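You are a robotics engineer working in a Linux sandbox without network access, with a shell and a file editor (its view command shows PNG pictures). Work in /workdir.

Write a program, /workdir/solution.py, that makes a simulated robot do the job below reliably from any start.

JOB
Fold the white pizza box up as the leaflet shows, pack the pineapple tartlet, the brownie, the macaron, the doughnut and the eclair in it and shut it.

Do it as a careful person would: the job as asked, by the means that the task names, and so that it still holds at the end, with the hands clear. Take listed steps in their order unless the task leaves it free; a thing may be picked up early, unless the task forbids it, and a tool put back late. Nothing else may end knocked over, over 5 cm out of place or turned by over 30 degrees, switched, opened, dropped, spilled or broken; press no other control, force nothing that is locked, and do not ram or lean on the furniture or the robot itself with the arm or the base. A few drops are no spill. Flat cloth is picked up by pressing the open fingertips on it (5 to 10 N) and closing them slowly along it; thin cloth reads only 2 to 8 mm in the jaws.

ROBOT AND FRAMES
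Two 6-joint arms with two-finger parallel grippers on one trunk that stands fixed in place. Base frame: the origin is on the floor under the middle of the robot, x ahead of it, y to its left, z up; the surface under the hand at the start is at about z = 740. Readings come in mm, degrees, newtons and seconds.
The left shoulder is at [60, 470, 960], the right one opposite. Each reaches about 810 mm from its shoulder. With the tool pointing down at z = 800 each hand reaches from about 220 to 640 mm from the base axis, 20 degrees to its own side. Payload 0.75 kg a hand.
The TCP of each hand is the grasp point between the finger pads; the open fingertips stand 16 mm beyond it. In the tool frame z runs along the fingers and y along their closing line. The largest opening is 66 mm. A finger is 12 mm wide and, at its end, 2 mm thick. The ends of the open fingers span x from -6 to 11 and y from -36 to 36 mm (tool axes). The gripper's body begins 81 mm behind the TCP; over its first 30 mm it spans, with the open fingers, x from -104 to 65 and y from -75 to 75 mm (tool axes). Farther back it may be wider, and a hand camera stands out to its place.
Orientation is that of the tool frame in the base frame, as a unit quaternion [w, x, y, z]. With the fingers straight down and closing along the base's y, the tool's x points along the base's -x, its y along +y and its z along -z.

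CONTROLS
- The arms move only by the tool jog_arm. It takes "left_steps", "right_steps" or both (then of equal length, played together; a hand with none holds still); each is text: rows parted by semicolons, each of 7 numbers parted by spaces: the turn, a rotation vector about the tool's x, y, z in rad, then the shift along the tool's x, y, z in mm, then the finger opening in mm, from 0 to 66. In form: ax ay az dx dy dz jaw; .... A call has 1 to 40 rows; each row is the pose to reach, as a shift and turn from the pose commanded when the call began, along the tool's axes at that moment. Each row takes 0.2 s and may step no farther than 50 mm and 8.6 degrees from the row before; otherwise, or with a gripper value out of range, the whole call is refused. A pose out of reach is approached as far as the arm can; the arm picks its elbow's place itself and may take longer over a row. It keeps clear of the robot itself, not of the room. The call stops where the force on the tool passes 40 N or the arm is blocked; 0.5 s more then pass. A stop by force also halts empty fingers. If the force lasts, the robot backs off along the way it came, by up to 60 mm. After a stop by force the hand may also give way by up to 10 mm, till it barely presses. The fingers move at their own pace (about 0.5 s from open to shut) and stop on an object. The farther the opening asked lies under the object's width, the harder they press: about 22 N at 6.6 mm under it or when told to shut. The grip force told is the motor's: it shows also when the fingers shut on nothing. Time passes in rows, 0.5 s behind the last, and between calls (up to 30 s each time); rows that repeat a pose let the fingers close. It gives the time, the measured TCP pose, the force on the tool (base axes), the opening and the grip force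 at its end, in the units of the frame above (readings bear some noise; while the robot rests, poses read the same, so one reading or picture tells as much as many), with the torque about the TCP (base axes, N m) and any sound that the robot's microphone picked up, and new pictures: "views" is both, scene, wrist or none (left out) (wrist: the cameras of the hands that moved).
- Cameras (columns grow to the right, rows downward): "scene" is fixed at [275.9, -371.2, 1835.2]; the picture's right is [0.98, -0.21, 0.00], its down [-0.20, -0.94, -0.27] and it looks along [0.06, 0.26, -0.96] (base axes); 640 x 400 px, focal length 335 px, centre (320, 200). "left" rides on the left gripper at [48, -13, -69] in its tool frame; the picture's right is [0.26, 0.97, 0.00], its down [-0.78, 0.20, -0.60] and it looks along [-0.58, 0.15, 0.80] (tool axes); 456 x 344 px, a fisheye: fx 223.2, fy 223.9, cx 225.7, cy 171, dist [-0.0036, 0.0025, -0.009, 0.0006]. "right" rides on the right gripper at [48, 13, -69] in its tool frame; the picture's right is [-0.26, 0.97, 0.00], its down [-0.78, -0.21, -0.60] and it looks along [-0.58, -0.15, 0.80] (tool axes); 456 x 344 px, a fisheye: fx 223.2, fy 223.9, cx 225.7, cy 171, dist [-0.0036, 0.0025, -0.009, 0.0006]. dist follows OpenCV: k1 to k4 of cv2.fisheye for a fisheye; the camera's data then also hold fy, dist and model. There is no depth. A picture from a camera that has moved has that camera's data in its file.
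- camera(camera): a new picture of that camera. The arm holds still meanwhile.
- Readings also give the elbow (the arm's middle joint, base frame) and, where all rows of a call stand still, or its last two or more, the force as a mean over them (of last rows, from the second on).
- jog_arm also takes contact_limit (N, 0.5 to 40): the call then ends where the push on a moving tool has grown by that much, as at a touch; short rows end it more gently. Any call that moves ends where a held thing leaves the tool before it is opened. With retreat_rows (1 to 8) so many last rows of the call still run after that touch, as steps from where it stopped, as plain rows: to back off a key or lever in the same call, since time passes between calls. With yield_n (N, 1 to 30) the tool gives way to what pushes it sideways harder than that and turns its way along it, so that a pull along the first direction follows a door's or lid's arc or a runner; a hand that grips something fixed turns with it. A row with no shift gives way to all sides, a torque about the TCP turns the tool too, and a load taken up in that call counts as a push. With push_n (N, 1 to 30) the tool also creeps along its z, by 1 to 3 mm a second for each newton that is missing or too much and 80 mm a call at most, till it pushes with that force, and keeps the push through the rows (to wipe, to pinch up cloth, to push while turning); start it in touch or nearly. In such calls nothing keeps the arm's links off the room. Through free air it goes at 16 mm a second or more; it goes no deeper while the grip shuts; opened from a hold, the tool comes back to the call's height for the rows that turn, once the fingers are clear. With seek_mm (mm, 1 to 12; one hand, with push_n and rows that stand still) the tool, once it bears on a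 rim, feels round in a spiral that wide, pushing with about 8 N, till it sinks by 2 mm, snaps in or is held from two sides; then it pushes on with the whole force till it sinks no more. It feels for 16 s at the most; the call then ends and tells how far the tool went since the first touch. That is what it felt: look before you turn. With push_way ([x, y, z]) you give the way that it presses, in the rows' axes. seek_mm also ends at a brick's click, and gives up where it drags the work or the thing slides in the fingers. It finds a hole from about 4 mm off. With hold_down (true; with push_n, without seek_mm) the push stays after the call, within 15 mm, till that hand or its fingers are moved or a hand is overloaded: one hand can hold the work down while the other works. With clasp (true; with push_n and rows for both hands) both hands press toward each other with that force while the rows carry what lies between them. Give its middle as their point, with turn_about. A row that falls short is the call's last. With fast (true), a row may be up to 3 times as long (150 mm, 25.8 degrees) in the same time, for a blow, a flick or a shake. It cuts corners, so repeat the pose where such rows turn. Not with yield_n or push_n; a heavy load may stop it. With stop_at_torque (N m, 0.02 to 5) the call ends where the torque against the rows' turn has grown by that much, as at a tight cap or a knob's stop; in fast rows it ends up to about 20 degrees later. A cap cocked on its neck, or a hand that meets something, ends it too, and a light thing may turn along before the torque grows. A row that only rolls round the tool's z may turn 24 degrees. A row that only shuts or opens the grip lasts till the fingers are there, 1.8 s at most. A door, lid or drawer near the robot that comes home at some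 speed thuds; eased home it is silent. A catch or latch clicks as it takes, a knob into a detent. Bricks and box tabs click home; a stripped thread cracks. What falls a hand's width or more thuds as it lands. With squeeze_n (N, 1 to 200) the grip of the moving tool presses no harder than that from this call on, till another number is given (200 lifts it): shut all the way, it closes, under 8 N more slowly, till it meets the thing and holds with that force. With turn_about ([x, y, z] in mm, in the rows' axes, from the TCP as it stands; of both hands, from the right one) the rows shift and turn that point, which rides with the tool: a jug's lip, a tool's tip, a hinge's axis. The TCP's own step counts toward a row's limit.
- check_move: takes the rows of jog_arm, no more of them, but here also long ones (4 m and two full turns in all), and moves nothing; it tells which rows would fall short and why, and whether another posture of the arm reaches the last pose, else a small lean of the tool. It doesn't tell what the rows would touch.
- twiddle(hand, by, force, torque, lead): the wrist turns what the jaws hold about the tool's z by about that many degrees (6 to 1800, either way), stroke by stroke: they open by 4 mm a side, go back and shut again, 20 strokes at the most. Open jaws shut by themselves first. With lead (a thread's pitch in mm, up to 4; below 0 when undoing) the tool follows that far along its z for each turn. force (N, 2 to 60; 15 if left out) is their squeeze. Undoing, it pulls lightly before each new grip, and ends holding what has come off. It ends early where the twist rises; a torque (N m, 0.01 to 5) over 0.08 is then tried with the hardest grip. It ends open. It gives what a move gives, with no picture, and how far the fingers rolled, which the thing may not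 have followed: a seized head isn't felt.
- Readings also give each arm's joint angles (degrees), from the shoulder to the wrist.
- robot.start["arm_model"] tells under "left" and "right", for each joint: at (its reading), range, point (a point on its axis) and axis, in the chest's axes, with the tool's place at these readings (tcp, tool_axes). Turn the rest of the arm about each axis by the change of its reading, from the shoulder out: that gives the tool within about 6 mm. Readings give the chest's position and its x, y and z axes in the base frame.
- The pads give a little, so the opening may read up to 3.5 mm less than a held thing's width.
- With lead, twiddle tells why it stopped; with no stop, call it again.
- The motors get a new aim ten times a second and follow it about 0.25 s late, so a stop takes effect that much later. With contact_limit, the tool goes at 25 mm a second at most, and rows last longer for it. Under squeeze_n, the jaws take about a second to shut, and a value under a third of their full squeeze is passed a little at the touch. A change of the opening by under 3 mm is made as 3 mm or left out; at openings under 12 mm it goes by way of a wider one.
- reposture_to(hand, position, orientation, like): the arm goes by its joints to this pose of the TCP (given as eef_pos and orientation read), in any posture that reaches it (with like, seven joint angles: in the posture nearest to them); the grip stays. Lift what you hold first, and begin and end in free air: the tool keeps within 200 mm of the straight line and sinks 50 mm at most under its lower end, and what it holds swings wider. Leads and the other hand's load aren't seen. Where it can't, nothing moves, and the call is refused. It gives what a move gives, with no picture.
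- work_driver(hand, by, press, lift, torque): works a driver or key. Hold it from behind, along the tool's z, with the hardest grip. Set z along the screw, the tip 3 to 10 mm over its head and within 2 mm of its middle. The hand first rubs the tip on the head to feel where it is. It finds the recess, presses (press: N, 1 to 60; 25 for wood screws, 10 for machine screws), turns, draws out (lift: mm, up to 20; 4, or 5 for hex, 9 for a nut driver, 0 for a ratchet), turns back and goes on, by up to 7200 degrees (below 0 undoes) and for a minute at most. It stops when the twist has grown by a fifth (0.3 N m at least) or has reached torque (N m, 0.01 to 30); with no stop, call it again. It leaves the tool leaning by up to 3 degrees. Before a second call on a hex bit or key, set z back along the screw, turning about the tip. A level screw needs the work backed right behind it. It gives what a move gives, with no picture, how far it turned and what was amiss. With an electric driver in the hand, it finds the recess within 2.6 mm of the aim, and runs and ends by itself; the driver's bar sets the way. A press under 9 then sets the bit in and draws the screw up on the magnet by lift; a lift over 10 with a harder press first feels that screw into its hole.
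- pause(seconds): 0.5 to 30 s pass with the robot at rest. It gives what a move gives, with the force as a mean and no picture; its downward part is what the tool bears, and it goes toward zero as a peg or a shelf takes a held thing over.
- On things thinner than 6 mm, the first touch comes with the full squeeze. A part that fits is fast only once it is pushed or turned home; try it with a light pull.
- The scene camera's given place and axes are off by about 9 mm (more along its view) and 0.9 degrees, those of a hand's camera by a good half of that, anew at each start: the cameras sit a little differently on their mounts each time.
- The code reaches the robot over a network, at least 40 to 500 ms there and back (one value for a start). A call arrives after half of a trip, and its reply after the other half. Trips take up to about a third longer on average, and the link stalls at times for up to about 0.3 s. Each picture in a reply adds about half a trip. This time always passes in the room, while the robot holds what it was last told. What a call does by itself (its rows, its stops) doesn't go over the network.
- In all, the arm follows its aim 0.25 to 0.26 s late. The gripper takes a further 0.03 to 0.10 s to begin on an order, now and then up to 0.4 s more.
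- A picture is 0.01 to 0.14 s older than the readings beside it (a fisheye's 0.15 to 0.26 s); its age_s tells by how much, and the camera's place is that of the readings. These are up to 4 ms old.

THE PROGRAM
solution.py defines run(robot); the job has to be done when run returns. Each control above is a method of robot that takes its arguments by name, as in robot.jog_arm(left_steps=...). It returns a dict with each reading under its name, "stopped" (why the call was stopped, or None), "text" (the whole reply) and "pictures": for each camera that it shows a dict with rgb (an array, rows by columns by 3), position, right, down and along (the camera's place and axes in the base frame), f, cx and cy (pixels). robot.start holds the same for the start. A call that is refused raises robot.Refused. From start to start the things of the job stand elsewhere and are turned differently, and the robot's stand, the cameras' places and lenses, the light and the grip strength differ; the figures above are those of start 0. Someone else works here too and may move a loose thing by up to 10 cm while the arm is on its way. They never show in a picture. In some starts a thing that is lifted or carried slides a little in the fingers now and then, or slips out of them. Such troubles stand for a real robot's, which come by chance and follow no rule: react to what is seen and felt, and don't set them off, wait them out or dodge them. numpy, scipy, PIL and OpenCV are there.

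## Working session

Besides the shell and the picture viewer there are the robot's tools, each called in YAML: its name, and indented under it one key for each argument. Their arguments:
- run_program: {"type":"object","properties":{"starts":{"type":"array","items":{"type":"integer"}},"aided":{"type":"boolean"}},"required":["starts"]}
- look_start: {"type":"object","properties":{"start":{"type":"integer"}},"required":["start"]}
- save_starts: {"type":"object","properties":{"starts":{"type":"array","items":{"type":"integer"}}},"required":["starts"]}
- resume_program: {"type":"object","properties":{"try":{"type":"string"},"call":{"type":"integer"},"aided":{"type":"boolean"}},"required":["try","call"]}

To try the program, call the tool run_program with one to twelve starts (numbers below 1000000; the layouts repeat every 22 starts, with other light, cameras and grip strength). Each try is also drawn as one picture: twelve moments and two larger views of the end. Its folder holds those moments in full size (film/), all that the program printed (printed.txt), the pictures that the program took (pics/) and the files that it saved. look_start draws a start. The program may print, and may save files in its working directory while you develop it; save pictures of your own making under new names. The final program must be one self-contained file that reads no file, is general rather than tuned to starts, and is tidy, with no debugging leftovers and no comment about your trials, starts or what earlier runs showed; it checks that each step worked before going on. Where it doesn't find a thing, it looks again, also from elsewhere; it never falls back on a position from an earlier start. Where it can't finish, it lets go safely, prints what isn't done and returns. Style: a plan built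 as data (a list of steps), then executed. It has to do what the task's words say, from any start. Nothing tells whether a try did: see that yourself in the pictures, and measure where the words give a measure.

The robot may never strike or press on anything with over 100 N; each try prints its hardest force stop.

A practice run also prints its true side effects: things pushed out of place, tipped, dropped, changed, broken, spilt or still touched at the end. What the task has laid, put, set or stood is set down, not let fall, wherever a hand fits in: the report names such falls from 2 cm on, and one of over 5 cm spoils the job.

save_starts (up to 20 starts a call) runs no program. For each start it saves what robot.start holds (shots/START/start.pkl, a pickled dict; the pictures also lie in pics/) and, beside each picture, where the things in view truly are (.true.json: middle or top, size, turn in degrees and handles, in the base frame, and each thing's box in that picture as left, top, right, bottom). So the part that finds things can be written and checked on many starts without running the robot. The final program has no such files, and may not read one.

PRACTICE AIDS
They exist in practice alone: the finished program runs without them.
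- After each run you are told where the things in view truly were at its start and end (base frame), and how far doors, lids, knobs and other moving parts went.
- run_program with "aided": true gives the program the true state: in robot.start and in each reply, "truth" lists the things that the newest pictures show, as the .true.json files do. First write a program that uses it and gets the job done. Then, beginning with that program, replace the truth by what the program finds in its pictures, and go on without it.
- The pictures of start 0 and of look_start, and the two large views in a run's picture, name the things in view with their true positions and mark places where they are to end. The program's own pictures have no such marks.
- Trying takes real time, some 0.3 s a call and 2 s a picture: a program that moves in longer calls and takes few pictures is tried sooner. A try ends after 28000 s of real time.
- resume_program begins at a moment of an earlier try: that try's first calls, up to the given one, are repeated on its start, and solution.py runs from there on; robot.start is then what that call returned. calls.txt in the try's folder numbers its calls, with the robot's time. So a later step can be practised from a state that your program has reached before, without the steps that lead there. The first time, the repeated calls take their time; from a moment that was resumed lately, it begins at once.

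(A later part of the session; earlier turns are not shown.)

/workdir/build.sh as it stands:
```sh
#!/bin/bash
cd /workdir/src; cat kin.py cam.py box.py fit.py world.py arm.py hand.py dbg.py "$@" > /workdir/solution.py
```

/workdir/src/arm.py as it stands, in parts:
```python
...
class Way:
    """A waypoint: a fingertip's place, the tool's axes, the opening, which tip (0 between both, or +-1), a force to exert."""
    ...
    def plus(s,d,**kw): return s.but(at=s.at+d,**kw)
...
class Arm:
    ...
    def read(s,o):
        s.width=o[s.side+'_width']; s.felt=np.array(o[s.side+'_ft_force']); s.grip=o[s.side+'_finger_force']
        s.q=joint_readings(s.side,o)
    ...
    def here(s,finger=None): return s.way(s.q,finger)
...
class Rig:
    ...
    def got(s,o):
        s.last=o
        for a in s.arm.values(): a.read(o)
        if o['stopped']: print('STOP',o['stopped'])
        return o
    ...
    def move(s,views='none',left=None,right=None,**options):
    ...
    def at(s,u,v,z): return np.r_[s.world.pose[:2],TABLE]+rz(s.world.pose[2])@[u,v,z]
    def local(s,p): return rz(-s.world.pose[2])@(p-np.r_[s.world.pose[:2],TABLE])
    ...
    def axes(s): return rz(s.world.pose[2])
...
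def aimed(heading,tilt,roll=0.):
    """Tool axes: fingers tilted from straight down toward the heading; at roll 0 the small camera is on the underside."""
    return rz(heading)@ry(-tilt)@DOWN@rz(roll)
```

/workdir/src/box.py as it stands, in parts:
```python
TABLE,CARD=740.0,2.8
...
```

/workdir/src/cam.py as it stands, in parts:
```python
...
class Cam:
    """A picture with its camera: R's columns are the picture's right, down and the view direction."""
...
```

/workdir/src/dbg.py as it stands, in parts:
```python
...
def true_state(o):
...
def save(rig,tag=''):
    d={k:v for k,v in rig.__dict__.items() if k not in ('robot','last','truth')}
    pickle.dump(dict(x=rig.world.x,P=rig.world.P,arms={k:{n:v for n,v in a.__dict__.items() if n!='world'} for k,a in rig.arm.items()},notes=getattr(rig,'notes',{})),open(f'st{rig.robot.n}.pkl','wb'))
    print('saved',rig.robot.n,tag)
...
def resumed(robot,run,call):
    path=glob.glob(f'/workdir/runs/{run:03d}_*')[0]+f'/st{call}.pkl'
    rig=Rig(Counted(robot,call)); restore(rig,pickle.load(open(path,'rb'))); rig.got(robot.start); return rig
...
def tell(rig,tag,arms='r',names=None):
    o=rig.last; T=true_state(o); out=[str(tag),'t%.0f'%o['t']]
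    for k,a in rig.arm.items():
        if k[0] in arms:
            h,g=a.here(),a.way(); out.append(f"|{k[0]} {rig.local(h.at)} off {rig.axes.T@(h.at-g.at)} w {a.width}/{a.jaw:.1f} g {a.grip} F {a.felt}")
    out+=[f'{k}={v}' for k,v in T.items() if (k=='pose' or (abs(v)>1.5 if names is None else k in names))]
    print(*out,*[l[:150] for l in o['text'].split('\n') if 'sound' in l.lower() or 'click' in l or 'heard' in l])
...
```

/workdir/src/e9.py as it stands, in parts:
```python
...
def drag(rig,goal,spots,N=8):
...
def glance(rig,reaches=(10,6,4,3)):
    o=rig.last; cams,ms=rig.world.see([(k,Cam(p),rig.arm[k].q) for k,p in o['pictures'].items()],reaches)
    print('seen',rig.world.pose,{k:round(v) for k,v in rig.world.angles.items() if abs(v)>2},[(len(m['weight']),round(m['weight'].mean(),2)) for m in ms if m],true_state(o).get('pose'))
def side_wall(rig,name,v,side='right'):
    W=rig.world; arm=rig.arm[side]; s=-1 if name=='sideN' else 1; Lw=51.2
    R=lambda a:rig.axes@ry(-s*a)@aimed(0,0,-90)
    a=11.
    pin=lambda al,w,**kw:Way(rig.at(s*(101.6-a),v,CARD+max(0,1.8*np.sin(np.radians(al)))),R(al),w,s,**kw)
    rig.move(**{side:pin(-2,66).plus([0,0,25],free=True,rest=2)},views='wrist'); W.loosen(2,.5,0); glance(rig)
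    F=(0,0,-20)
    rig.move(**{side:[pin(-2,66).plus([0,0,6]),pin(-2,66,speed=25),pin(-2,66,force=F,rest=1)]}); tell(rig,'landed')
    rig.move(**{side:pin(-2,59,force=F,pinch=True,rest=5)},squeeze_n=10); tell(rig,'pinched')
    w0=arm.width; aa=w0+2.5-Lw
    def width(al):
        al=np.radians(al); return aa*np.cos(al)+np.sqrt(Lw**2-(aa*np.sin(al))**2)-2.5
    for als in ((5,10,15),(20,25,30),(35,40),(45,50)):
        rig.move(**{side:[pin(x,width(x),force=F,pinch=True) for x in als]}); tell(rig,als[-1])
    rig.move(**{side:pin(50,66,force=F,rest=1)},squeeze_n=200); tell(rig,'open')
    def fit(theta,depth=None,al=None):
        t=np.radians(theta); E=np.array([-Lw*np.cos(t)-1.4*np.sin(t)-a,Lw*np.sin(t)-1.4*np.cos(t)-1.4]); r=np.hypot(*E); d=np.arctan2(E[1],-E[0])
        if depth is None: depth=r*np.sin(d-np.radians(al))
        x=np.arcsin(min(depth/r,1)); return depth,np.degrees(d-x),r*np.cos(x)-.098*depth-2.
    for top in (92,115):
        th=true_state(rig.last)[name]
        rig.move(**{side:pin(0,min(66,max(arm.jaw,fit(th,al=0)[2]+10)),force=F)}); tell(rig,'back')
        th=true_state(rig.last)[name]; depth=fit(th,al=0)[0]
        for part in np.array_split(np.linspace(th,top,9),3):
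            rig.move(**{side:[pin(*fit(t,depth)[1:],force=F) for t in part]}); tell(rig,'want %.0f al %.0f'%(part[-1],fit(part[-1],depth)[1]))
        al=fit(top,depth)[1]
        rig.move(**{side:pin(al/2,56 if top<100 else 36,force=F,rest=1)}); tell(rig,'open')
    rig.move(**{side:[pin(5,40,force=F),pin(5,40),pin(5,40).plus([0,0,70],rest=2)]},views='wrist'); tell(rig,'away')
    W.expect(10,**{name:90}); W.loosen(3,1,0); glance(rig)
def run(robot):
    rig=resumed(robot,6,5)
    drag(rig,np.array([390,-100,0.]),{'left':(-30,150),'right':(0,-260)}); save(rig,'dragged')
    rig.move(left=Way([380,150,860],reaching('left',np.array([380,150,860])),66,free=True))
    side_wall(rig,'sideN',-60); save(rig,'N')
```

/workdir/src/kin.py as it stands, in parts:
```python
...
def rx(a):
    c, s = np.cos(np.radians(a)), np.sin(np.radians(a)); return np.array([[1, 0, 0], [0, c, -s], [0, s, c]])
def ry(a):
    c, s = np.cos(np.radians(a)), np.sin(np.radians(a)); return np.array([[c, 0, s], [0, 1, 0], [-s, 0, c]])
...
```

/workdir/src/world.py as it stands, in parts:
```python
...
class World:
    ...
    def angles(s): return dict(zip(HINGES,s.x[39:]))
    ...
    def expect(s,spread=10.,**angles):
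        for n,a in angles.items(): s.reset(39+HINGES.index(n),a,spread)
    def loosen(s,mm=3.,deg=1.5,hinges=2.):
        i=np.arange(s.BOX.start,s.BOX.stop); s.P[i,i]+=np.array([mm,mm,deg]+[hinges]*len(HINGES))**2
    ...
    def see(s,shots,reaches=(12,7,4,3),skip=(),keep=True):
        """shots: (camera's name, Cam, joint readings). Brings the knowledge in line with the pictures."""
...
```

View /workdir/v/a.png

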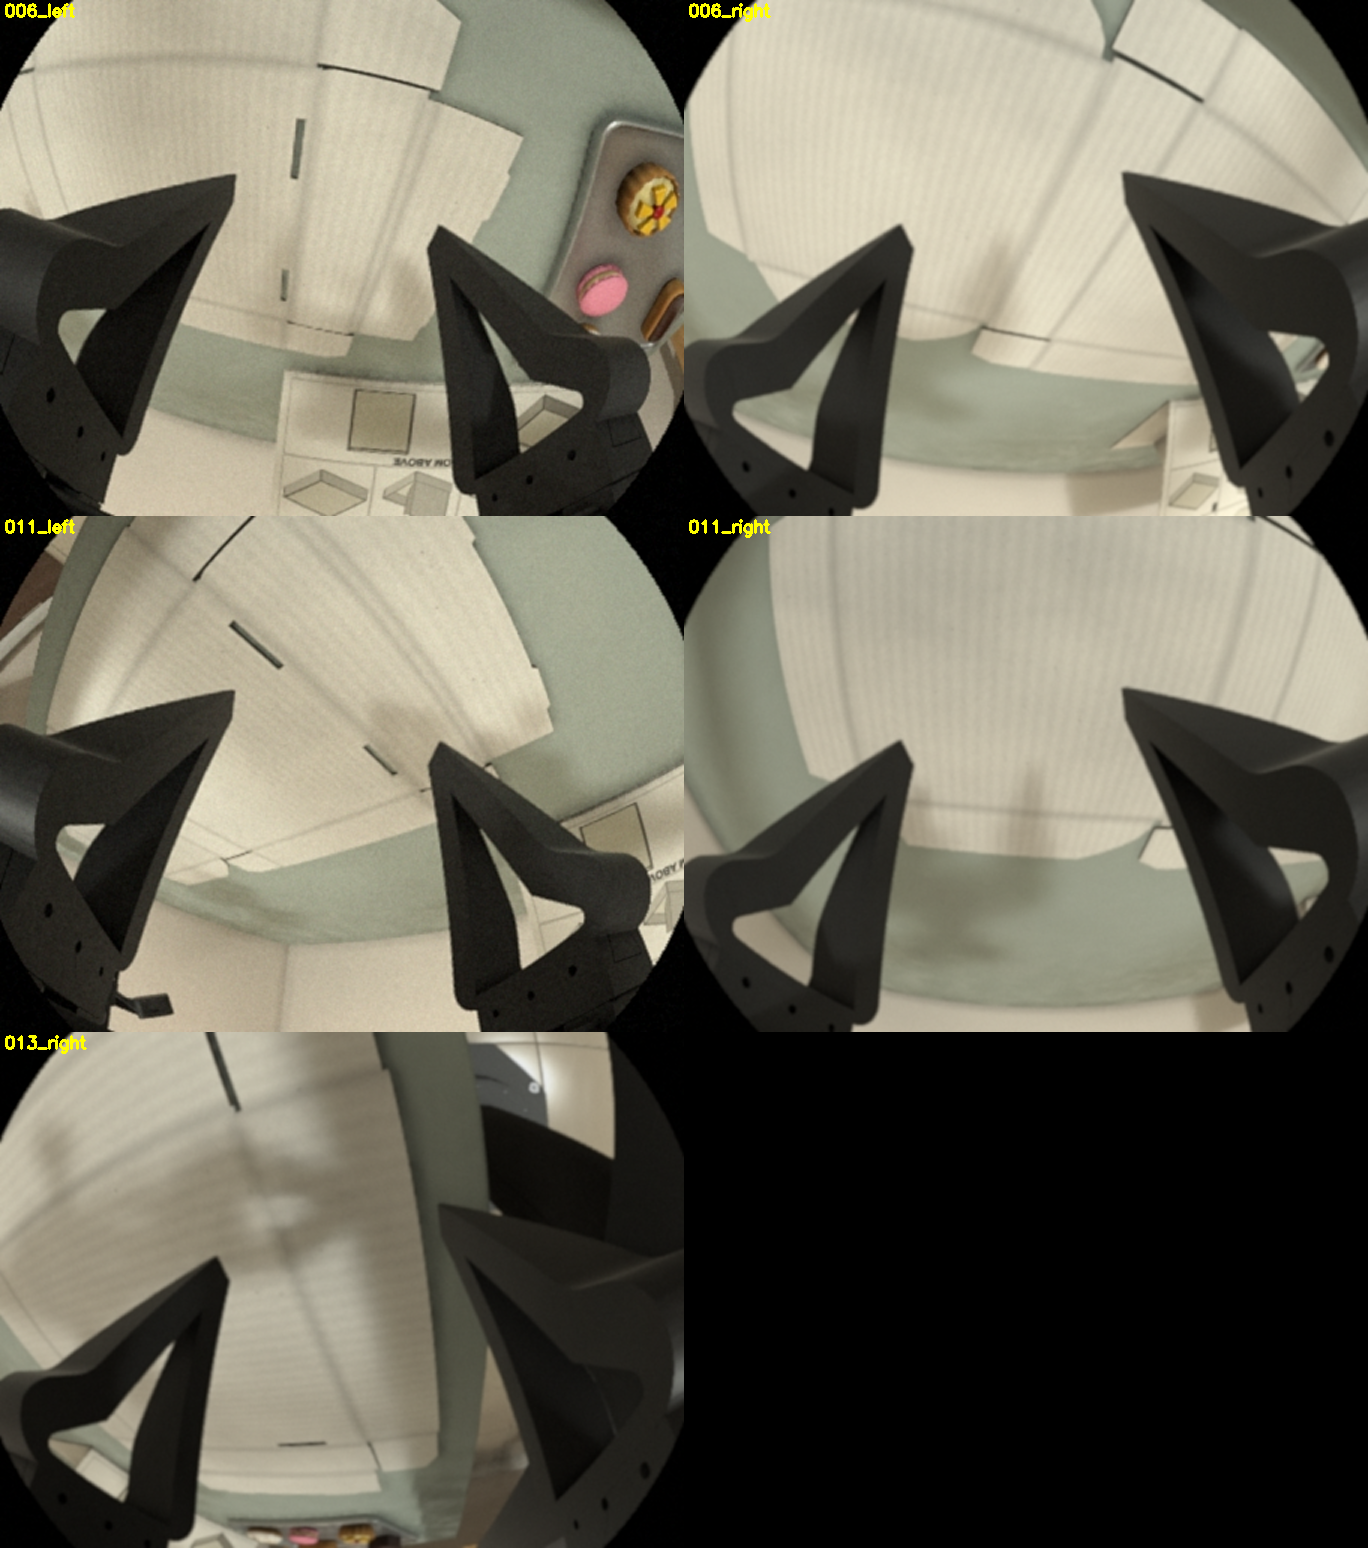

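```bash
cd /workdir && python - <<'EOF'
s=open('src/e9.py').read()
old=s[s.index("    rig.move(**{side:pin(-2,66).plus"):s.index("    w0=arm.width")]
new="""    rim=lambda out,z,al,**kw:Way(rig.at(s*(152.8+out),v,z),R(al),62,-s,**kw)
    rig.move(**{side:rim(4,25,-3,free=True,rest=2)},views='wrist'); W.loosen(2,.5,0); glance(rig)
    F=(0,0,-22)
    rig.move(**{side:[rim(5,5,-3.5),rim(5,0,-3.5,speed=25,force=(0,0,-1)),rim(-1.5,0,-3.5,speed=12,force=(0,0,-1),rest=1)]}); tell(rig,'nudged')
    a=101.6-s*rig.local(arm.here(s).at)[0]; print('a',a)
    rig.move(**{side:pin(-2,62,force=F)}); tell(rig,'landed')
    rig.move(**{side:pin(-2,60,force=F,pinch=True,rest=3)},squeeze_n=12); tell(rig,'pinched')
"""
s=s.replace(old,new)
s=s.replace("""    for als in ((5,10,15),(20,25,30),(35,40),(45,50)):
        rig.move(**{side:[pin(x,width(x),force=F,pinch=True) for x in als]}); tell(rig,als[-1])
""","""    for als in ((-1.5,-1,-.5,0,1,2,3.5,5),(7,9,12,15),(18,21,24,27,30),(33,36,39,42),(45,48,50)):
        rig.move(**{side:[pin(x,width(x),force=F,pinch=True) for x in als]}); tell(rig,als[-1])
        if arm.width<arm.jaw-8: return
    a=aa
""")
s=s.replace("aa=w0+2.5-Lw","aa=w0+2.-Lw; W.x[36:38]+=(arm.here(s).at-pin(0,0).at)[:2]+rig.axes[:2,0]*s*(aa-a); a=aa")
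s=s.replace("**2)-2.5","**2)-2.")
s=s.replace("""    rig=resumed(robot,6,5)
    drag(rig,np.array([390,-100,0.]),{'left':(-30,150),'right':(0,-260)}); save(rig,'dragged')
""","""    rig=resumed(robot,22,8)
""")
open('src/e9.py','w').write(s)
EOF
./build.sh e9.py; python -c "import solution"
```

```text
(no output)
```

resume_program:
  try: "022_start10"
  call: 8
  aided: true

```text
start 10: the program ran to its end; ended at 40 s after 7 calls; force stops 0; side effects: sweets box is still touched; picture: runs/023_start10/film.png
truly, at the start (base frame, mm): white pizza box middle [426.0, -47.0, 741.0], turned 176.0 degrees; pineapple tartlet middle [353.0, 271.0, 756.0], turned -76.0 degrees; white pizza box inside top [426.0, -49.0, 743.0], turned 176.0 degrees; brownie middle [329.0, 370.0, 755.0], turned -64.0 degrees; macaron middle [433.0, 284.0, 756.0], turned -76.0 degrees; doughnut middle [508.0, 310.0, 754.0], turned -76.0 degrees; eclair middle [449.0, 397.0, 755.0], turned -68.0 degrees; white pizza box right side middle [299.0, -37.0, 741.0], turned to 0.0 degrees (shut 90.0, open 0.0); white pizza box right front ear middle [310.0, 95.0, 741.0], turned to -0.0 degrees (shut 90.0, open 0.0); white pizza box front wall middle [436.0, 85.0, 741.0], turned to -0.0 degrees (shut 90.0, open 0.0); white pizza box wall top middle [439.0, 113.0, 741.0], turned to -0.0 degrees (shut 90.0, open 0.0); white pizza box right back ear middle [289.0, -169.0, 741.0], turned to 0.0 degrees (shut 90.0, open 0.0); white pizza box inner wall middle [441.0, 142.0, 741.0], turned to 0.0 degrees (shut 90.0, open 0.0); baking tray middle [417.0, 338.0, 746.0], turned -76.0 degrees; white pizza box back wall middle [416.0, -179.0, 741.0], turned to -0.0 degrees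 (shut 90.0, open 0.0); white pizza box left side middle [553.0, -57.0, 741.0], turned to 0.0 degrees (shut 90.0, open 0.0)
truly, at the end (base frame, mm): white pizza box middle [385.0, -95.0, 741.0], turned 180.0 degrees; pineapple tartlet middle [353.0, 271.0, 756.0], turned -76.0 degrees; white pizza box inside top [385.0, -97.0, 743.0], turned 180.0 degrees; brownie middle [329.0, 370.0, 755.0], turned -64.0 degrees; macaron middle [433.0, 284.0, 756.0], turned -76.0 degrees; doughnut middle [508.0, 310.0, 754.0], turned -76.0 degrees; eclair middle [449.0, 397.0, 755.0], turned -68.0 degrees; white pizza box right side middle [258.0, -94.0, 742.0], turned to 0.1 degrees (shut 90.0, open 0.0); white pizza box right back ear middle [258.0, -226.0, 742.0], turned to 0.1 degrees (shut 90.0, open 0.0); white pizza box back wall middle [385.0, -227.0, 741.0], turned to 0.1 degrees (shut 90.0, open 0.0); white pizza box inner wall middle [386.0, 94.0, 742.0], turned to 0.0 degrees (shut 90.0, open 0.0); white pizza box wall top middle [386.0, 66.0, 742.0], turned to 0.5 degrees (shut 90.0, open 0.0); white pizza box front wall middle [386.0, 37.0, 742.0], turned to 0.1 degrees (shut 90.0, open 0.0); white pizza box right front ear middle [259.0, 38.0, 742.0], turned to 0.1 degrees (shut 90.0, open 0.0); white pizza box right lid wing middle [267.0, -357.0, 742.0], turned to 0.1 degrees (shut 90.0, open 0.0); white pizza box left front ear middle [513.0, 37.0, 742.0], turned to 0.0 degrees (shut 90.0, open 0.0)
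truly, parts that move: white pizza box right side turns from 90 (shut) to 0 (open) degrees: 0 at the start, 0 to 8.5 on the way, 0.1 at the end; white pizza box right front ear turns from 90 (shut) to 0 (open) degrees: -0 at the start, -0 to 0.1 on the way, 0.1 at the end; white pizza box front wall turns from 90 (shut) to 0 (open) degrees: -0 at the start, -0 to 0.1 on the way, 0.1 at the end; white pizza box wall top turns from 90 (shut) to 0 (open) degrees: -0 at the start, -0 to 0.5 on the way, 0.5 at the end; white pizza box right back ear turns from 90 (shut) to 0 (open) degrees: 0 at the start, 0 to 0.1 on the way, 0.1 at the end; white pizza box inner wall turns from 90 (shut) to 0 (open) degrees: 0 at the start, 0 to 0 on the way, 0 at the end; white pizza box back wall turns from 90 (shut) to 0 (open) degrees: -0 at the start, -0 to 0.1 on the way, 0.1 at the end; white pizza box left side turns from 90 (shut) to 0 (open) degrees: 0 at the start, 0 to 0 on the way, 0 at the end
seen [395.3 -96.5  -0.5] {} [(72, np.float64(0.8))] [390.0, -94.0, 742.0, 0.0, 0]
nudged t32 |r [-155.3  -60.8   -0.3] off [-4.  -0.8 -0.3] w 63.3/62.0 g 1.6 F [-9.2 -9.3  7.6] pose=[390.0, -94.0, 742.0, 0.0, 0]
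a 10.476216809503157
landed t35 |r [-91.4 -61.9   2.5] off [-0.2 -1.9 -0.3] w 63.3/62.0 g 1.4 F [ 0.4  2.2 22.9] pose=[390.0, -94.0, 741.0, 0.0, 0]
pinched t36 |r [-91.6 -61.7   2.8] off [-0.5 -1.7  0. ] w 59.8/60.0 g 10.1 F [-4.3 -5.7 24.5] pose=[389.0, -94.0, 741.0, 0.0, 0]
5 t38 |r [-90.9 -60.3   2.7] off [ 0.1 -0.3 -0.2] w 59.8/59.8 g 10.0 F [-5.3 -5.1 18.5] pose=[389.0, -94.0, 741.0, 0.0, 0] sideN=8.5
15 t40 |r [-94.9 -61.4   2.7] off [-3.9 -1.4 -0.5] w 50.0/59.4 g 0.0 F [-3.6 -4.6 19.2] pose=[385.0, -95.0, 741.0, 0.0, 0]
saved 15 N
```

```bash
cd /workdir && head -c 2500 $(ls -d runs/* | tail -1)/printed.txt
```

```text
seen [395.3 -96.5  -0.5] {} [(72, np.float64(0.8))] [390.0, -94.0, 742.0, 0.0, 0]
nudged t32 |r [-155.3  -60.8   -0.3] off [-4.  -0.8 -0.3] w 63.3/62.0 g 1.6 F [-9.2 -9.3  7.6] pose=[390.0, -94.0, 742.0, 0.0, 0]
a 10.476216809503157
landed t35 |r [-91.4 -61.9   2.5] off [-0.2 -1.9 -0.3] w 63.3/62.0 g 1.4 F [ 0.4  2.2 22.9] pose=[390.0, -94.0, 741.0, 0.0, 0]
pinched t36 |r [-91.6 -61.7   2.8] off [-0.5 -1.7  0. ] w 59.8/60.0 g 10.1 F [-4.3 -5.7 24.5] pose=[389.0, -94.0, 741.0, 0.0, 0]
5 t38 |r [-90.9 -60.3   2.7] off [ 0.1 -0.3 -0.2] w 59.8/59.8 g 10.0 F [-5.3 -5.1 18.5] pose=[389.0, -94.0, 741.0, 0.0, 0] sideN=8.5
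15 t40 |r [-94.9 -61.4   2.7] off [-3.9 -1.4 -0.5] w 50.0/59.4 g 0.0 F [-3.6 -4.6 19.2] pose=[385.0, -95.0, 741.0, 0.0, 0]
saved 15 N
```

```bash
cd /workdir && cat > src/e10.py <<'EOF'
def glance(rig,reaches=(10,6,4,3)):
    o=rig.last; cams,ms=rig.world.see([(k,Cam(p),rig.arm[k].q) for k,p in o['pictures'].items()],reaches)
def run(robot):
    rig=resumed(robot,22,8); W=rig.world; side='right'; arm=rig.arm[side]; s=-1; v=-60; name='sideN'; Lw=51.2
    rig.move(left=Way([380,150,860],aimed(-45,5),66,free=True))
    for tilt,a0,N,top in ((0,-3,8,12),(0,-3,12,12),(0,-3,20,12),(15,-3,20,12),(15,-3,12,12),(15,-3,8,12),(0,-3,10,22)):
        R=lambda a:rig.axes@ry(-s*a)@rx(tilt)@aimed(0,0,-90); dz=4.8*np.sin(np.radians(tilt))
        a=11.; F=(0,0,-22)
        pin=lambda al,w,**kw:Way(rig.at(s*(101.6-a),v,CARD+dz+max(0,1.8*np.sin(np.radians(al)))),R(al),w,s,**kw)
        rig.move(right=pin(a0,66).plus([0,0,25],free=True,rest=2),views='wrist',squeeze_n=200); W.loosen(6,1,0); glance(rig)
        rig.move(right=[pin(a0,66).plus([0,0,6]),pin(a0,66,speed=25),pin(a0,66,force=F)])
        print('---',tilt,a0,N)
        def t(tag):
            th=true_state(rig.last)[name]; i,o=rig.local(arm.here(s).at),rig.local(arm.here(-s).at); c=np.array([-101.6-Lw*np.cos(np.radians(th)),0,1.4+Lw*np.sin(np.radians(th))])
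            d=ry(-th)@(o-c); print(f'{tag} th {th} w {arm.width} g {arm.grip} in {i[0]:.1f} {i[2]-dz:.1f} pen {d[0]+.5:.1f} overlap {1.4-d[2]+dz:.1f}',true_state(rig.last)['pose'][0])
        t('landed')
        rig.move(right=pin(a0,60,force=F,pinch=True,rest=3),squeeze_n=N); t('pinch')
        w0=arm.width
        for al in (-2,-1,1,4,7,10,12,14,16,18,20,22):
            if al>top: break
            rig.move(right=[pin(al-.5,w0,force=F,pinch=True),pin(al,w0,force=F,pinch=True)]); t(al)
            if arm.width<w0-6: break
        rig.move(right=[pin(0,66,force=F),pin(0,66),pin(0,66).plus([0,0,10])],squeeze_n=200); t('off')
EOF
./build.sh e10.py; python -c "import solution"
```

```text
(no output)
```

resume_program:
  try: "022_start10"
  call: 8
  aided: true

```text
start 10: the program ran to its end; ended at 159 s after 80 calls; force stops 0; side effects: none; picture: runs/024_start10/film.png
truly, at the start (base frame, mm): white pizza box middle [426.0, -47.0, 741.0], turned 176.0 degrees; pineapple tartlet middle [353.0, 271.0, 756.0], turned -76.0 degrees; white pizza box inside top [426.0, -49.0, 743.0], turned 176.0 degrees; brownie middle [329.0, 370.0, 755.0], turned -64.0 degrees; macaron middle [433.0, 284.0, 756.0], turned -76.0 degrees; doughnut middle [508.0, 310.0, 754.0], turned -76.0 degrees; eclair middle [449.0, 397.0, 755.0], turned -68.0 degrees; white pizza box right side middle [299.0, -37.0, 741.0], turned to 0.0 degrees (shut 90.0, open 0.0); white pizza box right front ear middle [310.0, 95.0, 741.0], turned to -0.0 degrees (shut 90.0, open 0.0); white pizza box front wall middle [436.0, 85.0, 741.0], turned to -0.0 degrees (shut 90.0, open 0.0); white pizza box wall top middle [439.0, 113.0, 741.0], turned to -0.0 degrees (shut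 90.0, open 0.0); white pizza box right back ear middle [289.0, -169.0, 741.0], turned to 0.0 degrees (shut 90.0, open 0.0); white pizza box inner wall middle [441.0, 142.0, 741.0], turned to 0.0 degrees (shut 90.0, open 0.0); baking tray middle [417.0, 338.0, 746.0], turned -76.0 degrees; white pizza box back wall middle [416.0, -179.0, 741.0], turned to -0.0 degrees (shut 90.0, open 0.0); white pizza box left side middle [553.0, -57.0, 741.0], turned to 0.0 degrees (shut 90.0, open 0.0)
truly, at the end (base frame, mm): white pizza box middle [406.0, -93.0, 741.0], turned 176.0 degrees; pineapple tartlet middle [353.0, 271.0, 756.0], turned -76.0 degrees; white pizza box inside top [406.0, -95.0, 743.0], turned 176.0 degrees; brownie middle [329.0, 370.0, 755.0], turned -64.0 degrees; macaron middle [433.0, 284.0, 756.0], turned -76.0 degrees; doughnut middle [508.0, 310.0, 754.0], turned -76.0 degrees; eclair middle [449.0, 397.0, 755.0], turned -68.0 degrees; white pizza box right side middle [280.0, -84.0, 747.0], turned to 12.7 degrees (shut 90.0, open 0.0); white pizza box right back ear middle [271.0, -216.0, 747.0], turned to 0.3 degrees (shut 90.0, open 0.0); white pizza box back wall middle [397.0, -225.0, 741.0], turned to -0.0 degrees (shut 90.0, open 0.0); white pizza box inner wall middle [419.0, 96.0, 742.0], turned to -0.0 degrees (shut 90.0, open 0.0); white pizza box wall top middle [418.0, 67.0, 742.0], turned to 0.3 degrees (shut 90.0, open 0.0); white pizza box front wall middle [415.0, 39.0, 742.0], turned to 0.2 degrees (shut 90.0, open 0.0); white pizza box right front ear middle [289.0, 48.0, 747.0], turned to 0.2 degrees (shut 90.0, open 0.0); white pizza box right lid wing middle [271.0, -347.0, 742.0], turned to 0.1 degrees (shut 90.0, open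 0.0); baking tray middle [417.0, 338.0, 746.0], turned -76.0 degrees
truly, parts that move: white pizza box right side turns from 90 (shut) to 0 (open) degrees: 0 at the start, 0 to 34.7 on the way, 12.7 at the end; white pizza box right front ear turns from 90 (shut) to 0 (open) degrees: -0 at the start, -0 to 0.2 on the way, 0.2 at the end; white pizza box front wall turns from 90 (shut) to 0 (open) degrees: -0 at the start, -0 to 0.4 on the way, 0.2 at the end; white pizza box wall top turns from 90 (shut) to 0 (open) degrees: -0 at the start, -0 to 0.5 on the way, 0.3 at the end; white pizza box right back ear turns from 90 (shut) to 0 (open) degrees: 0 at the start, 0 to 0.4 on the way, 0.3 at the end; white pizza box inner wall turns from 90 (shut) to 0 (open) degrees: 0 at the start, 0 to 0 on the way, -0 at the end; white pizza box back wall turns from 90 (shut) to 0 (open) degrees: -0 at the start, -0 to 0.4 on the way, -0 at the end; white pizza box left side turns from 90 (shut) to 0 (open) degrees: 0 at the start, 0 to 0 on the way, 0 at the end
n -3.1 overlap 6.8 394.0
4 th 11.9 w 54.6 g 18.5 in -100.2 2.6 pen -2.6 overlap 7.0 394.0
7 th 14.5 w 49.3 g 18.3 in -103.9 2.9 pen -1.2 overlap 6.7 395.0
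off th 4.1 w 65.8 g 0.0 in -89.4 14.8 pen -3.8 overlap -7.5 408.0
--- 15 -3 12
landed th 4.1 w 65.8 g 0.1 in -92.1 3.0 pen -5.4 overlap 6.9 408.0
pinch th 4.1 w 60.5 g 7.7 in -96.9 2.6 pen -4.9 overlap 6.8 404.0
-2 th 5.2 w 58.4 g 9.8 in -96.4 2.7 pen -2.3 overlap 6.6 403.0
-1 th 6.3 w 58.1 g 10.2 in -96.6 2.8 pen -2.3 overlap 6.5 404.0
1 th 8.6 w 58.1 g 9.6 in -96.3 2.5 pen -2.0 overlap 6.9 404.0
4 th 12.2 w 58.1 g 9.7 in -96.1 2.9 pen -2.1 overlap 6.7 404.0
7 th 15.6 w 57.7 g 9.2 in -96.3 2.7 pen -2.0 overlap 7.1 404.0
10 th 18.9 w 57.7 g 9.9 in -96.0 2.9 pen -1.9 overlap 7.1 404.0
12 th 21.0 w 57.4 g 10.1 in -96.0 2.9 pen -1.7 overlap 7.1 404.0
off th 4.9 w 65.5 g 0.2 in -91.1 13.2 pen -5.1 overlap -5.2 408.0
--- 15 -3 8
landed th 4.9 w 65.1 g 0.1 in -91.4 3.3 pen -3.9 overlap 7.4 408.0
pinch th 4.9 w 61.2 g 4.9 in -95.0 2.8 pen -3.7 overlap 7.5 404.0
-2 th 5.1 w 58.8 g 5.3 in -95.2 2.5 pen -1.5 overlap 7.2 404.0
-1 th 6.3 w 58.8 g 6.1 in -95.3 2.8 pen -1.6 overlap 7.0 404.0
1 th 8.7 w 58.4 g 5.5 in -95.3 2.7 pen -1.3 overlap 7.1 404.0
4 th 11.8 w 58.4 g 4.7 in -95.0 2.8 pen -1.1 overlap 7.2 404.0
7 th 15.5 w 58.1 g 9.2 in -94.9 2.8 pen -1.0 overlap 7.2 404.0
10 th 18.9 w 58.1 g 8.8 in -95.1 2.9 pen -1.4 overlap 7.3 404.0
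12 th 21.4 w 57.7 g 8.4 in -94.9 3.0 pen -1.0 overlap 7.3 404.0
off th 5.4 w 65.5 g 0.0 in -90.8 15.2 pen -5.2 overlap -6.7 407.0
--- 0 -3 10
landed th 5.4 w 64.8 g 0.1 in -89.5 3.0 pen -1.5 overlap 8.2 407.0
pinch th 5.6 w 59.5 g 8.3 in -93.6 2.5 pen -0.3 overlap 8.2 405.0
-2 th 6.5 w 59.5 g 8.2 in -93.6 2.4 pen -0.4 overlap 8.2 405.0
-1 th 7.4 w 59.5 g 8.3 in -93.6 2.5 pen -0.3 overlap 8.2 405.0
1 th 10.0 w 59.5 g 7.7 in -93.7 2.6 pen -0.5 overlap 8.3 405.0
4 th 13.6 w 59.1 g 9.5 in -93.8 2.8 pen -0.3 overlap 8.1 405.0
7 th 16.8 w 59.1 g 9.0 in -93.7 2.8 pen -0.4 overlap 8.2 405.0
10 th 20.6 w 58.8 g 7.6 in -93.9 2.7 pen -0.3 overlap 8.4 405.0
12 th 23.1 w 58.4 g 9.3 in -93.8 2.7 pen 0.1 overlap 8.4 405.0
14 th 25.3 w 58.4 g 8.9 in -93.7 2.8 pen -0.0 overlap 8.4 405.0
16 th 27.8 w 58.1 g 7.9 in -93.9 2.7 pen -0.0 overlap 8.6 405.0
18 th 30.3 w 57.7 g 9.6 in -93.9 2.8 pen 0.2 overlap 8.7 405.0
20 th 32.5 w 57.7 g 8.7 in -93.7 3.0 pen 0.2 overlap 8.4 405.0
22 th 34.7 w 57.4 g 8.1 in -94.0 3.1 pen 0.0 overlap 8.6 405.0
off th 12.7 w 66.1 g 0.0 in -91.0 14.1 pen -6.1 overlap 1.7 406.0
```

```bash
cd /workdir && head -c 5000 $(ls -d runs/* | tail -1)/printed.txt
```

```text
--- 0 -3 8
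landed th 0.0 w 65.5 g 0.0 in -90.0 3.1 pen -3.1 overlap 3.1 390.0
pinch th 0.1 w 61.9 g 4.4 in -93.6 2.8 pen -3.1 overlap 3.1 387.0
-2 th 0.6 w 60.2 g 6.5 in -93.4 2.9 pen -1.2 overlap 2.6 387.0
-1 th 1.8 w 59.8 g 6.8 in -93.5 2.6 pen -1.0 overlap 2.9 387.0
1 th 4.3 w 59.8 g 6.2 in -93.5 2.7 pen -1.1 overlap 2.9 387.0
4 th 7.8 w 59.8 g 5.1 in -93.4 2.7 pen -1.0 overlap 3.0 387.0
7 th 10.9 w 59.8 g 4.7 in -93.5 2.9 pen -1.3 overlap 2.7 387.0
10 th 0.1 w 45.5 g 0.2 in -98.8 2.8 pen 8.7 overlap -8.1 382.0
off th 0.2 w 66.1 g 0.1 in -90.0 16.0 pen -3.9 overlap -12.6 388.0
--- 0 -3 12
landed th 0.2 w 65.5 g 0.0 in -91.0 2.8 pen -4.1 overlap 3.5 388.0
pinch th 0.1 w 59.8 g 9.8 in -93.5 2.5 pen -0.9 overlap 3.3 386.0
-2 th 1.2 w 59.8 g 9.4 in -93.5 2.6 pen -0.9 overlap 3.4 386.0
-1 th 2.6 w 59.8 g 9.9 in -93.5 2.6 pen -1.0 overlap 3.4 386.0
1 th 4.7 w 59.8 g 10.1 in -93.5 2.8 pen -1.0 overlap 3.3 386.0
4 th 8.4 w 59.5 g 9.8 in -93.6 2.7 pen -0.9 overlap 3.4 386.0
7 th 11.9 w 59.5 g 9.7 in -93.7 2.5 pen -1.1 overlap 3.6 386.0
10 th 15.5 w 59.1 g 9.9 in -93.6 2.7 pen -0.8 overlap 3.4 386.0
12 th 17.6 w 59.1 g 9.3 in -93.5 2.9 pen -0.8 overlap 3.3 386.0
off th 2.2 w 65.8 g 0.1 in -90.1 15.4 pen -4.1 overlap -9.9 388.0
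--- 0 -3 20
landed th 2.2 w 65.5 g 0.1 in -92.5 3.0 pen -5.5 overlap 5.3 388.0
pinch th 2.3 w 57.7 g 19.3 in -97.6 2.7 pen -2.8 overlap 5.1 383.0
-2 th 3.6 w 57.4 g 18.8 in -97.6 2.5 pen -2.5 overlap 5.3 383.0
-1 th 4.5 w 57.4 g 18.7 in -97.5 2.5 pen -2.5 overlap 5.4 383.0
1 th 6.8 w 57.4 g 18.8 in -97.5 2.8 pen -2.5 overlap 5.3 383.0
4 th 10.3 w 57.0 g 17.7 in -97.5 2.7 pen -2.1 overlap 5.4 383.0
7 th 13.8 w 57.0 g 17.5 in -97.7 2.6 pen -2.4 overlap 5.7 383.0
10 th 17.2 w 53.5 g 17.9 in -100.1 2.8 pen -1.5 overlap 5.6 384.0
12 th 15.7 w 48.6 g 18.4 in -103.2 2.7 pen 0.3 overlap 3.2 386.0
off th 3.9 w 65.5 g 0.0 in -90.8 14.0 pen -4.7 overlap -7.0 399.0
--- 15 -3 20
landed th 3.9 w 65.5 g 0.0 in -90.8 3.0 pen -3.8 overlap 6.6 399.0
pinch th 3.8 w 59.1 g 18.5 in -96.6 2.8 pen -3.2 overlap 6.3 394.0
-2 th 4.9 w 59.1 g 18.1 in -96.4 2.7 pen -3.0 overlap 6.4 394.0
-1 th 5.9 w 59.1 g 18.2 in -96.2 2.4 pen -2.9 overlap 6.8 394.0
1 th 8.1 w 59.1 g 17.0 in -96.4 2.6 pen -3.1 overlap 6.8 394.0
4 th 11.9 w 54.6 g 18.5 in -100.2 2.6 pen -2.6 overlap 7.0 394.0
7 th 14.5 w 49.3 g 18.3 in -103.9 2.9 pen -1.2 overlap 6.7 395.0
off th 4.1 w 65.8 g 0.0 in -89.4 14.8 pen -3.8 overlap -7.5 408.0
--- 15 -3 12
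landed th 4.1 w 65.8 g 0.1 in -92.1 3.0 pen -5.4 overlap 6.9 408.0
pinch th 4.1 w 60.5 g 7.7 in -96.9 2.6 pen -4.9 overlap 6.8 404.0
-2 th 5.2 w 58.4 g 9.8 in -96.4 2.7 pen -2.3 overlap 6.6 403.0
-1 th 6.3 w 58.1 g 10.2 in -96.6 2.8 pen -2.3 overlap 6.5 404.0
1 th 8.6 w 58.1 g 9.6 in -96.3 2.5 pen -2.0 overlap 6.9 404.0
4 th 12.2 w 58.1 g 9.7 in -96.1 2.9 pen -2.1 overlap 6.7 404.0
7 th 15.6 w 57.7 g 9.2 in -96.3 2.7 pen -2.0 overlap 7.1 404.0
10 th 18.9 w 57.7 g 9.9 in -96.0 2.9 pen -1.9 overlap 7.1 404.0
12 th 21.0 w 57.4 g 10.1 in -96.0 2.9 pen -1.7 overlap 7.1 404.0
off th 4.9 w 65.5 g 0.2 in -91.1 13.2 pen -5.1 overlap -5.2 408.0
--- 15 -3 8
landed th 4.9 w 65.1 g 0.1 in -91.4 3.3 pen -3.9 overlap 7.4 408.0
pinch th 4.9 w 61.2 g 4.9 in -95.0 2.8 pen -3.7 overlap 7.5 404.0
-2 th 5.1 w 58.8 g 5.3 in -95.2 2.5 pen -1.5 overlap 7.2 404.0
-1 th 6.3 w 58.8 g 6.1 in -95.3 2.8 pen -1.6 overlap 7.0 404.0
1 th 8.7 w 58.4 g 5.5 in -95.3 2.7 pen -1.3 overlap 7.1 404.0
4 th 11.8 w 58.4 g 4.7 in -95.0 2.8 pen -1.1 overlap 7.2 404.0
7 th 15.5 w 58.1 g 9.2 in -94.9 2.8 pen -1.0 overlap 7.2 404.0
10 th 18.9 w 58.1 g 8.8 in -95.1 2.9 pen -1.4 overlap 7.3 404.0
12 th 21.4 w 57.7 g 8.4 in -94.9 3.0 pen -1.0 overlap 7.3 404.0
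off th 5.4 w 65.5 g 0.0 in -90.8 15.2 pen -5.2 overlap -6.7 407.0
--- 0 -3 10
landed th 5.4 w 64.8 g 0.1 in -89.5 3.0 pen -1.5 overlap 8.2 407.0
pinch th 5.6 w 59.5 g 8.3 in -93.6 2.5 pen -0.3 overlap 8.2 405.0
-2 th 6.5 w 59.5 g 8.2 in -93.6 2.4 pen -0.4 overlap 8.2 405.0
-1 th 7.4 w 59.5 g 8.3 in -93.6 2.5 pen -0.3 overlap 8.2 405.0
1 th 10.0 w 59.5 g 7.7 in -93.7 2.6 pen -0.5 overlap 8.3 405.0
4 th 13.6 w 59.1 g 9.5 in -93.8 2.8 pen -0.3 overlap 8.1 405.0
7 th 16.8 w 59.1 g 9.0 in -93.7 2.8 pen -0.4 overlap 8.2 405.0
10 th 20.6 w 58.8 g 7.6 in -93.9 2.7 pen -0.3 overlap 8.4 405.0
12 th 23.1 w 58.4 g 9.3 in -93.8 2.7 pen 0.1 overlap 8.4 405.0
14 th 25.3 w 58.4 g 8.9 in -93.7 2.8 pen -0.0 overlap 8.4 405.0
16 th 27.8 w 58.1 g 7.9 in -93.9 2.7 pen -0.0 overlap 8.6 405.0
18 th 30.3 w 57.7 g 9.6 in -93.9 2.8 pen 0.2 overlap 8.7 405.0
20 th 32.5 w 57.7 g 8.7 in -93.7 3.0 pen 0.2 overlap 8.4 405.0
22 th 34.7 w 57.4 g 8.1 in -94.0 3.1 pen 0.0 overlap 8.6 405.0
off th 12.7 w 66.1 g 0.0 in -91.0 14.1 pen -6.1 overlap 1.7 406.0
```

```bash
cd /workdir && cat > src/e11.py <<'EOF'
def glance(rig,reaches=(10,6,4,3)):
    o=rig.last; cams,ms=rig.world.see([(k,Cam(p),rig.arm[k].q) for k,p in o['pictures'].items()],reaches)
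    print('seen',rig.world.pose,{k:round(v) for k,v in rig.world.angles.items() if abs(v)>2},[(len(m['weight']),round(m['weight'].mean(),2)) for m in ms if m],true_state(o).get('pose'))
def run(robot):
    rig=resumed(robot,22,8); W=rig.world; side='right'; arm=rig.arm[side]; s=-1; v=-60; name='sideN'; Lw=51.2
    rig.move(left=Way([380,150,860],aimed(-45,5),66,free=True))
    R=lambda a:rig.axes@ry(-s*a)@aimed(0,0,-90)
    a=11.; F=(0,0,-24); a0=-3
    pin=lambda al,w,**kw:Way(rig.at(s*(101.6-a),v,CARD+max(0,1.8*np.sin(np.radians(al)))),R(al),w,s,**kw)
    rig.move(right=pin(a0,66).plus([0,0,25],free=True,rest=2),views='wrist',squeeze_n=200); W.loosen(6,1,0); glance(rig)
    rig.move(right=[pin(a0,66).plus([0,0,6]),pin(a0,66,speed=25),pin(a0,66,force=F)])
    def t(tag):
        th=true_state(rig.last)[name]; i,o=rig.local(arm.here(s).at),rig.local(arm.here(-s).at)
        print(f'{tag} th {th} w {arm.width}/{arm.jaw:.1f} g {arm.grip} in {i[0]:.1f} {i[2]:.1f} F {arm.felt}',true_state(rig.last)['pose'])
    rig.move(right=pin(a0,60,force=F,pinch=True,rest=3),squeeze_n=13); t('pinch')
    aa=arm.width+1.-Lw; W.x[36:38]+=(arm.here(s).at-pin(0,0).at)[:2]+rig.axes[:2,0]*s*(aa-a); a=aa
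    def width(al):
        al=np.radians(al); return aa*np.cos(al)+np.sqrt(Lw**2-(aa*np.sin(al))**2)-1.
    for als in (np.arange(-2.5,0,.5),np.arange(0,10,1.2),np.arange(10,20,1.5),np.arange(20,35,2),np.arange(36,51,2)):
        rig.move(right=[pin(x,width(x),force=F,pinch=True) for x in als]); t(als[-1])
        if arm.width<arm.jaw-8: return
    rig.move(right=pin(50,66,force=F,rest=1),squeeze_n=200); t('open'); save(rig)
    def fit(theta,depth=None,al=None):
        t=np.radians(theta); E=np.array([-Lw*np.cos(t)-1.4*np.sin(t)-a,Lw*np.sin(t)-1.4*np.cos(t)-1.4]); r=np.hypot(*E); d=np.arctan2(E[1],-E[0])
        if depth is None: depth=r*np.sin(d-np.radians(al))
        x=np.arcsin(min(depth/r,1)); return depth,np.degrees(d-x),r*np.cos(x)-.098*depth-2.
    for top in (90,115,130):
        th=true_state(rig.last)[name]
        rig.move(right=pin(0,min(66,max(arm.jaw,fit(th,al=0)[2]+10)),force=F)); t('back')
        th=true_state(rig.last)[name]; depth=fit(th,al=0)[0]
        def pose(x):
            d,al,w=fit(x,depth)
            return (al,w) if al<50 else (50,max(fit(x,al=50)[2],12))
        for part in np.array_split(np.linspace(th,top,15),3):
            rig.move(right=[pin(*pose(x),force=F) for x in part]); t('want %.0f al %.0f'%(part[-1],pose(part[-1])[0]))
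        rig.move(right=pin(pose(top)[0]/2,60,force=F,rest=1)); t('open'); save(rig)
    rig.move(right=[pin(5,50,force=F),pin(5,50),pin(5,50).plus([0,0,70],rest=2)],views='wrist'); t('away')
    W.expect(10,**{name:true_state(rig.last)[name]}); W.loosen(3,1,0); glance(rig); save(rig)
    rig.got(rig.robot.pause(seconds=10)); t('later')
EOF
./build.sh e11.py; python -c "import solution"
```

```text
(no output)
```

resume_program:
  try: "022_start10"
  call: 8
  aided: true

```text
start 10: the program ran to its end; ended at 41 s after 7 calls; force stops 0; side effects: sweets box is still touched; picture: runs/025_start10/film.png
truly, at the start (base frame, mm): white pizza box middle [426.0, -47.0, 741.0], turned 176.0 degrees; pineapple tartlet middle [353.0, 271.0, 756.0], turned -76.0 degrees; white pizza box inside top [426.0, -49.0, 743.0], turned 176.0 degrees; brownie middle [329.0, 370.0, 755.0], turned -64.0 degrees; macaron middle [433.0, 284.0, 756.0], turned -76.0 degrees; doughnut middle [508.0, 310.0, 754.0], turned -76.0 degrees; eclair middle [449.0, 397.0, 755.0], turned -68.0 degrees; white pizza box right side middle [299.0, -37.0, 741.0], turned to 0.0 degrees (shut 90.0, open 0.0); white pizza box right front ear middle [310.0, 95.0, 741.0], turned to -0.0 degrees (shut 90.0, open 0.0); white pizza box front wall middle [436.0, 85.0, 741.0], turned to -0.0 degrees (shut 90.0, open 0.0); white pizza box wall top middle [439.0, 113.0, 741.0], turned to -0.0 degrees (shut 90.0, open 0.0); white pizza box right back ear middle [289.0, -169.0, 741.0], turned to 0.0 degrees (shut 90.0, open 0.0); white pizza box inner wall middle [441.0, 142.0, 741.0], turned to 0.0 degrees (shut 90.0, open 0.0); baking tray middle [417.0, 338.0, 746.0], turned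 -76.0 degrees; white pizza box back wall middle [416.0, -179.0, 741.0], turned to -0.0 degrees (shut 90.0, open 0.0); white pizza box left side middle [553.0, -57.0, 741.0], turned to 0.0 degrees (shut 90.0, open 0.0)
truly, at the end (base frame, mm): white pizza box middle [374.0, -98.0, 741.0], turned 180.0 degrees; pineapple tartlet middle [353.0, 271.0, 756.0], turned -76.0 degrees; white pizza box inside top [374.0, -99.0, 743.0], turned 180.0 degrees; brownie middle [329.0, 370.0, 755.0], turned -64.0 degrees; macaron middle [433.0, 284.0, 756.0], turned -76.0 degrees; doughnut middle [508.0, 310.0, 754.0], turned -76.0 degrees; eclair middle [449.0, 397.0, 755.0], turned -68.0 degrees; white pizza box right side middle [247.0, -97.0, 742.0], turned to 0.7 degrees (shut 90.0, open 0.0); white pizza box right back ear middle [246.0, -229.0, 742.0], turned to 0.1 degrees (shut 90.0, open 0.0); white pizza box back wall middle [373.0, -230.0, 741.0], turned to 0.1 degrees (shut 90.0, open 0.0); white pizza box inner wall middle [375.0, 92.0, 742.0], turned to 0.0 degrees (shut 90.0, open 0.0); white pizza box wall top middle [375.0, 63.0, 742.0], turned to 0.5 degrees (shut 90.0, open 0.0); white pizza box front wall middle [375.0, 35.0, 742.0], turned to 0.0 degrees (shut 90.0, open 0.0); white pizza box right front ear middle [247.0, 36.0, 742.0], turned to 0.1 degrees (shut 90.0, open 0.0); white pizza box right lid wing middle [255.0, -360.0, 742.0], turned to 0.1 degrees (shut 90.0, open 0.0); white pizza box left front ear middle [502.0, 34.0, 742.0], turned to 0.0 degrees (shut 90.0, open 0.0)
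truly, parts that move: white pizza box right side turns from 90 (shut) to 0 (open) degrees: 0 at the start, 0 to 14.2 on the way, 0.7 at the end; white pizza box right front ear turns from 90 (shut) to 0 (open) degrees: -0 at the start, -0 to 0.1 on the way, 0.1 at the end; white pizza box front wall turns from 90 (shut) to 0 (open) degrees: -0 at the start, -0 to 0.1 on the way, 0 at the end; white pizza box wall top turns from 90 (shut) to 0 (open) degrees: -0 at the start, -0 to 0.5 on the way, 0.5 at the end; white pizza box right back ear turns from 90 (shut) to 0 (open) degrees: 0 at the start, 0 to 0.1 on the way, 0.1 at the end; white pizza box inner wall turns from 90 (shut) to 0 (open) degrees: 0 at the start, 0 to 0 on the way, 0 at the end; white pizza box back wall turns from 90 (shut) to 0 (open) degrees: -0 at the start, -0 to 0.2 on the way, 0.1 at the end; white pizza box left side turns from 90 (shut) to 0 (open) degrees: 0 at the start, 0 to 0 on the way, 0 at the end
seen [395.5 -97.1  -0.6] {} [(74, np.float64(0.81))] [390.0, -94.0, 742.0, 0.0, 0]
pinch th 0.3 w 60.2/60.0 g 10.3 in -94.4 2.7 F [-9.4 -8.4 24.9] [386.0, -93.0, 741.0, 0.0, 0]
-0.5 th 2.2 w 60.2/60.2 g 11.0 in -91.5 2.8 F [-3.4 -2.3 23.3] [386.0, -93.0, 741.0, 0.0, 0]
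9.6 th 14.2 w 59.5/60.0 g 12.1 in -91.9 2.8 F [-3.8 -4.7 19.6] [386.0, -93.0, 741.0, 0.0, 0]
19.0 th 0.7 w 35.0/59.6 g 0.2 in -104.2 3.0 F [-3.5 -5.1 17.3] [374.0, -98.0, 741.0, 0.0, 0]
```

```bash
cd /workdir && python - <<'EOF'
s=open('src/e11.py').read()
s=s.replace("rig.move(right=pin(a0,60,force=F,pinch=True,rest=3),squeeze_n=13)","F=rig.axes@[-s*9,0,-24]; rig.move(right=pin(a0,60,force=F,pinch=True,rest=3),squeeze_n=13)")
s=s.replace("W.x[36:38]+=(arm.here(s).at-pin(0,0).at)[:2]+rig.axes[:2,0]*s*(aa-a); a=aa","W.x[36:38]+=rig.axes[:2,0]*s*(aa-a); a=aa")
s=s.replace("    rig.move(right=pin(50,66,force=F,rest=1),squeeze_n=200)","    F=(0,0,-24); rig.move(right=pin(50,66,force=F,rest=1),squeeze_n=200)")
open('src/e11.py','w').write(s)
EOF
./build.sh e11.py; python -c "import solution"
```

```text
(no output)
```

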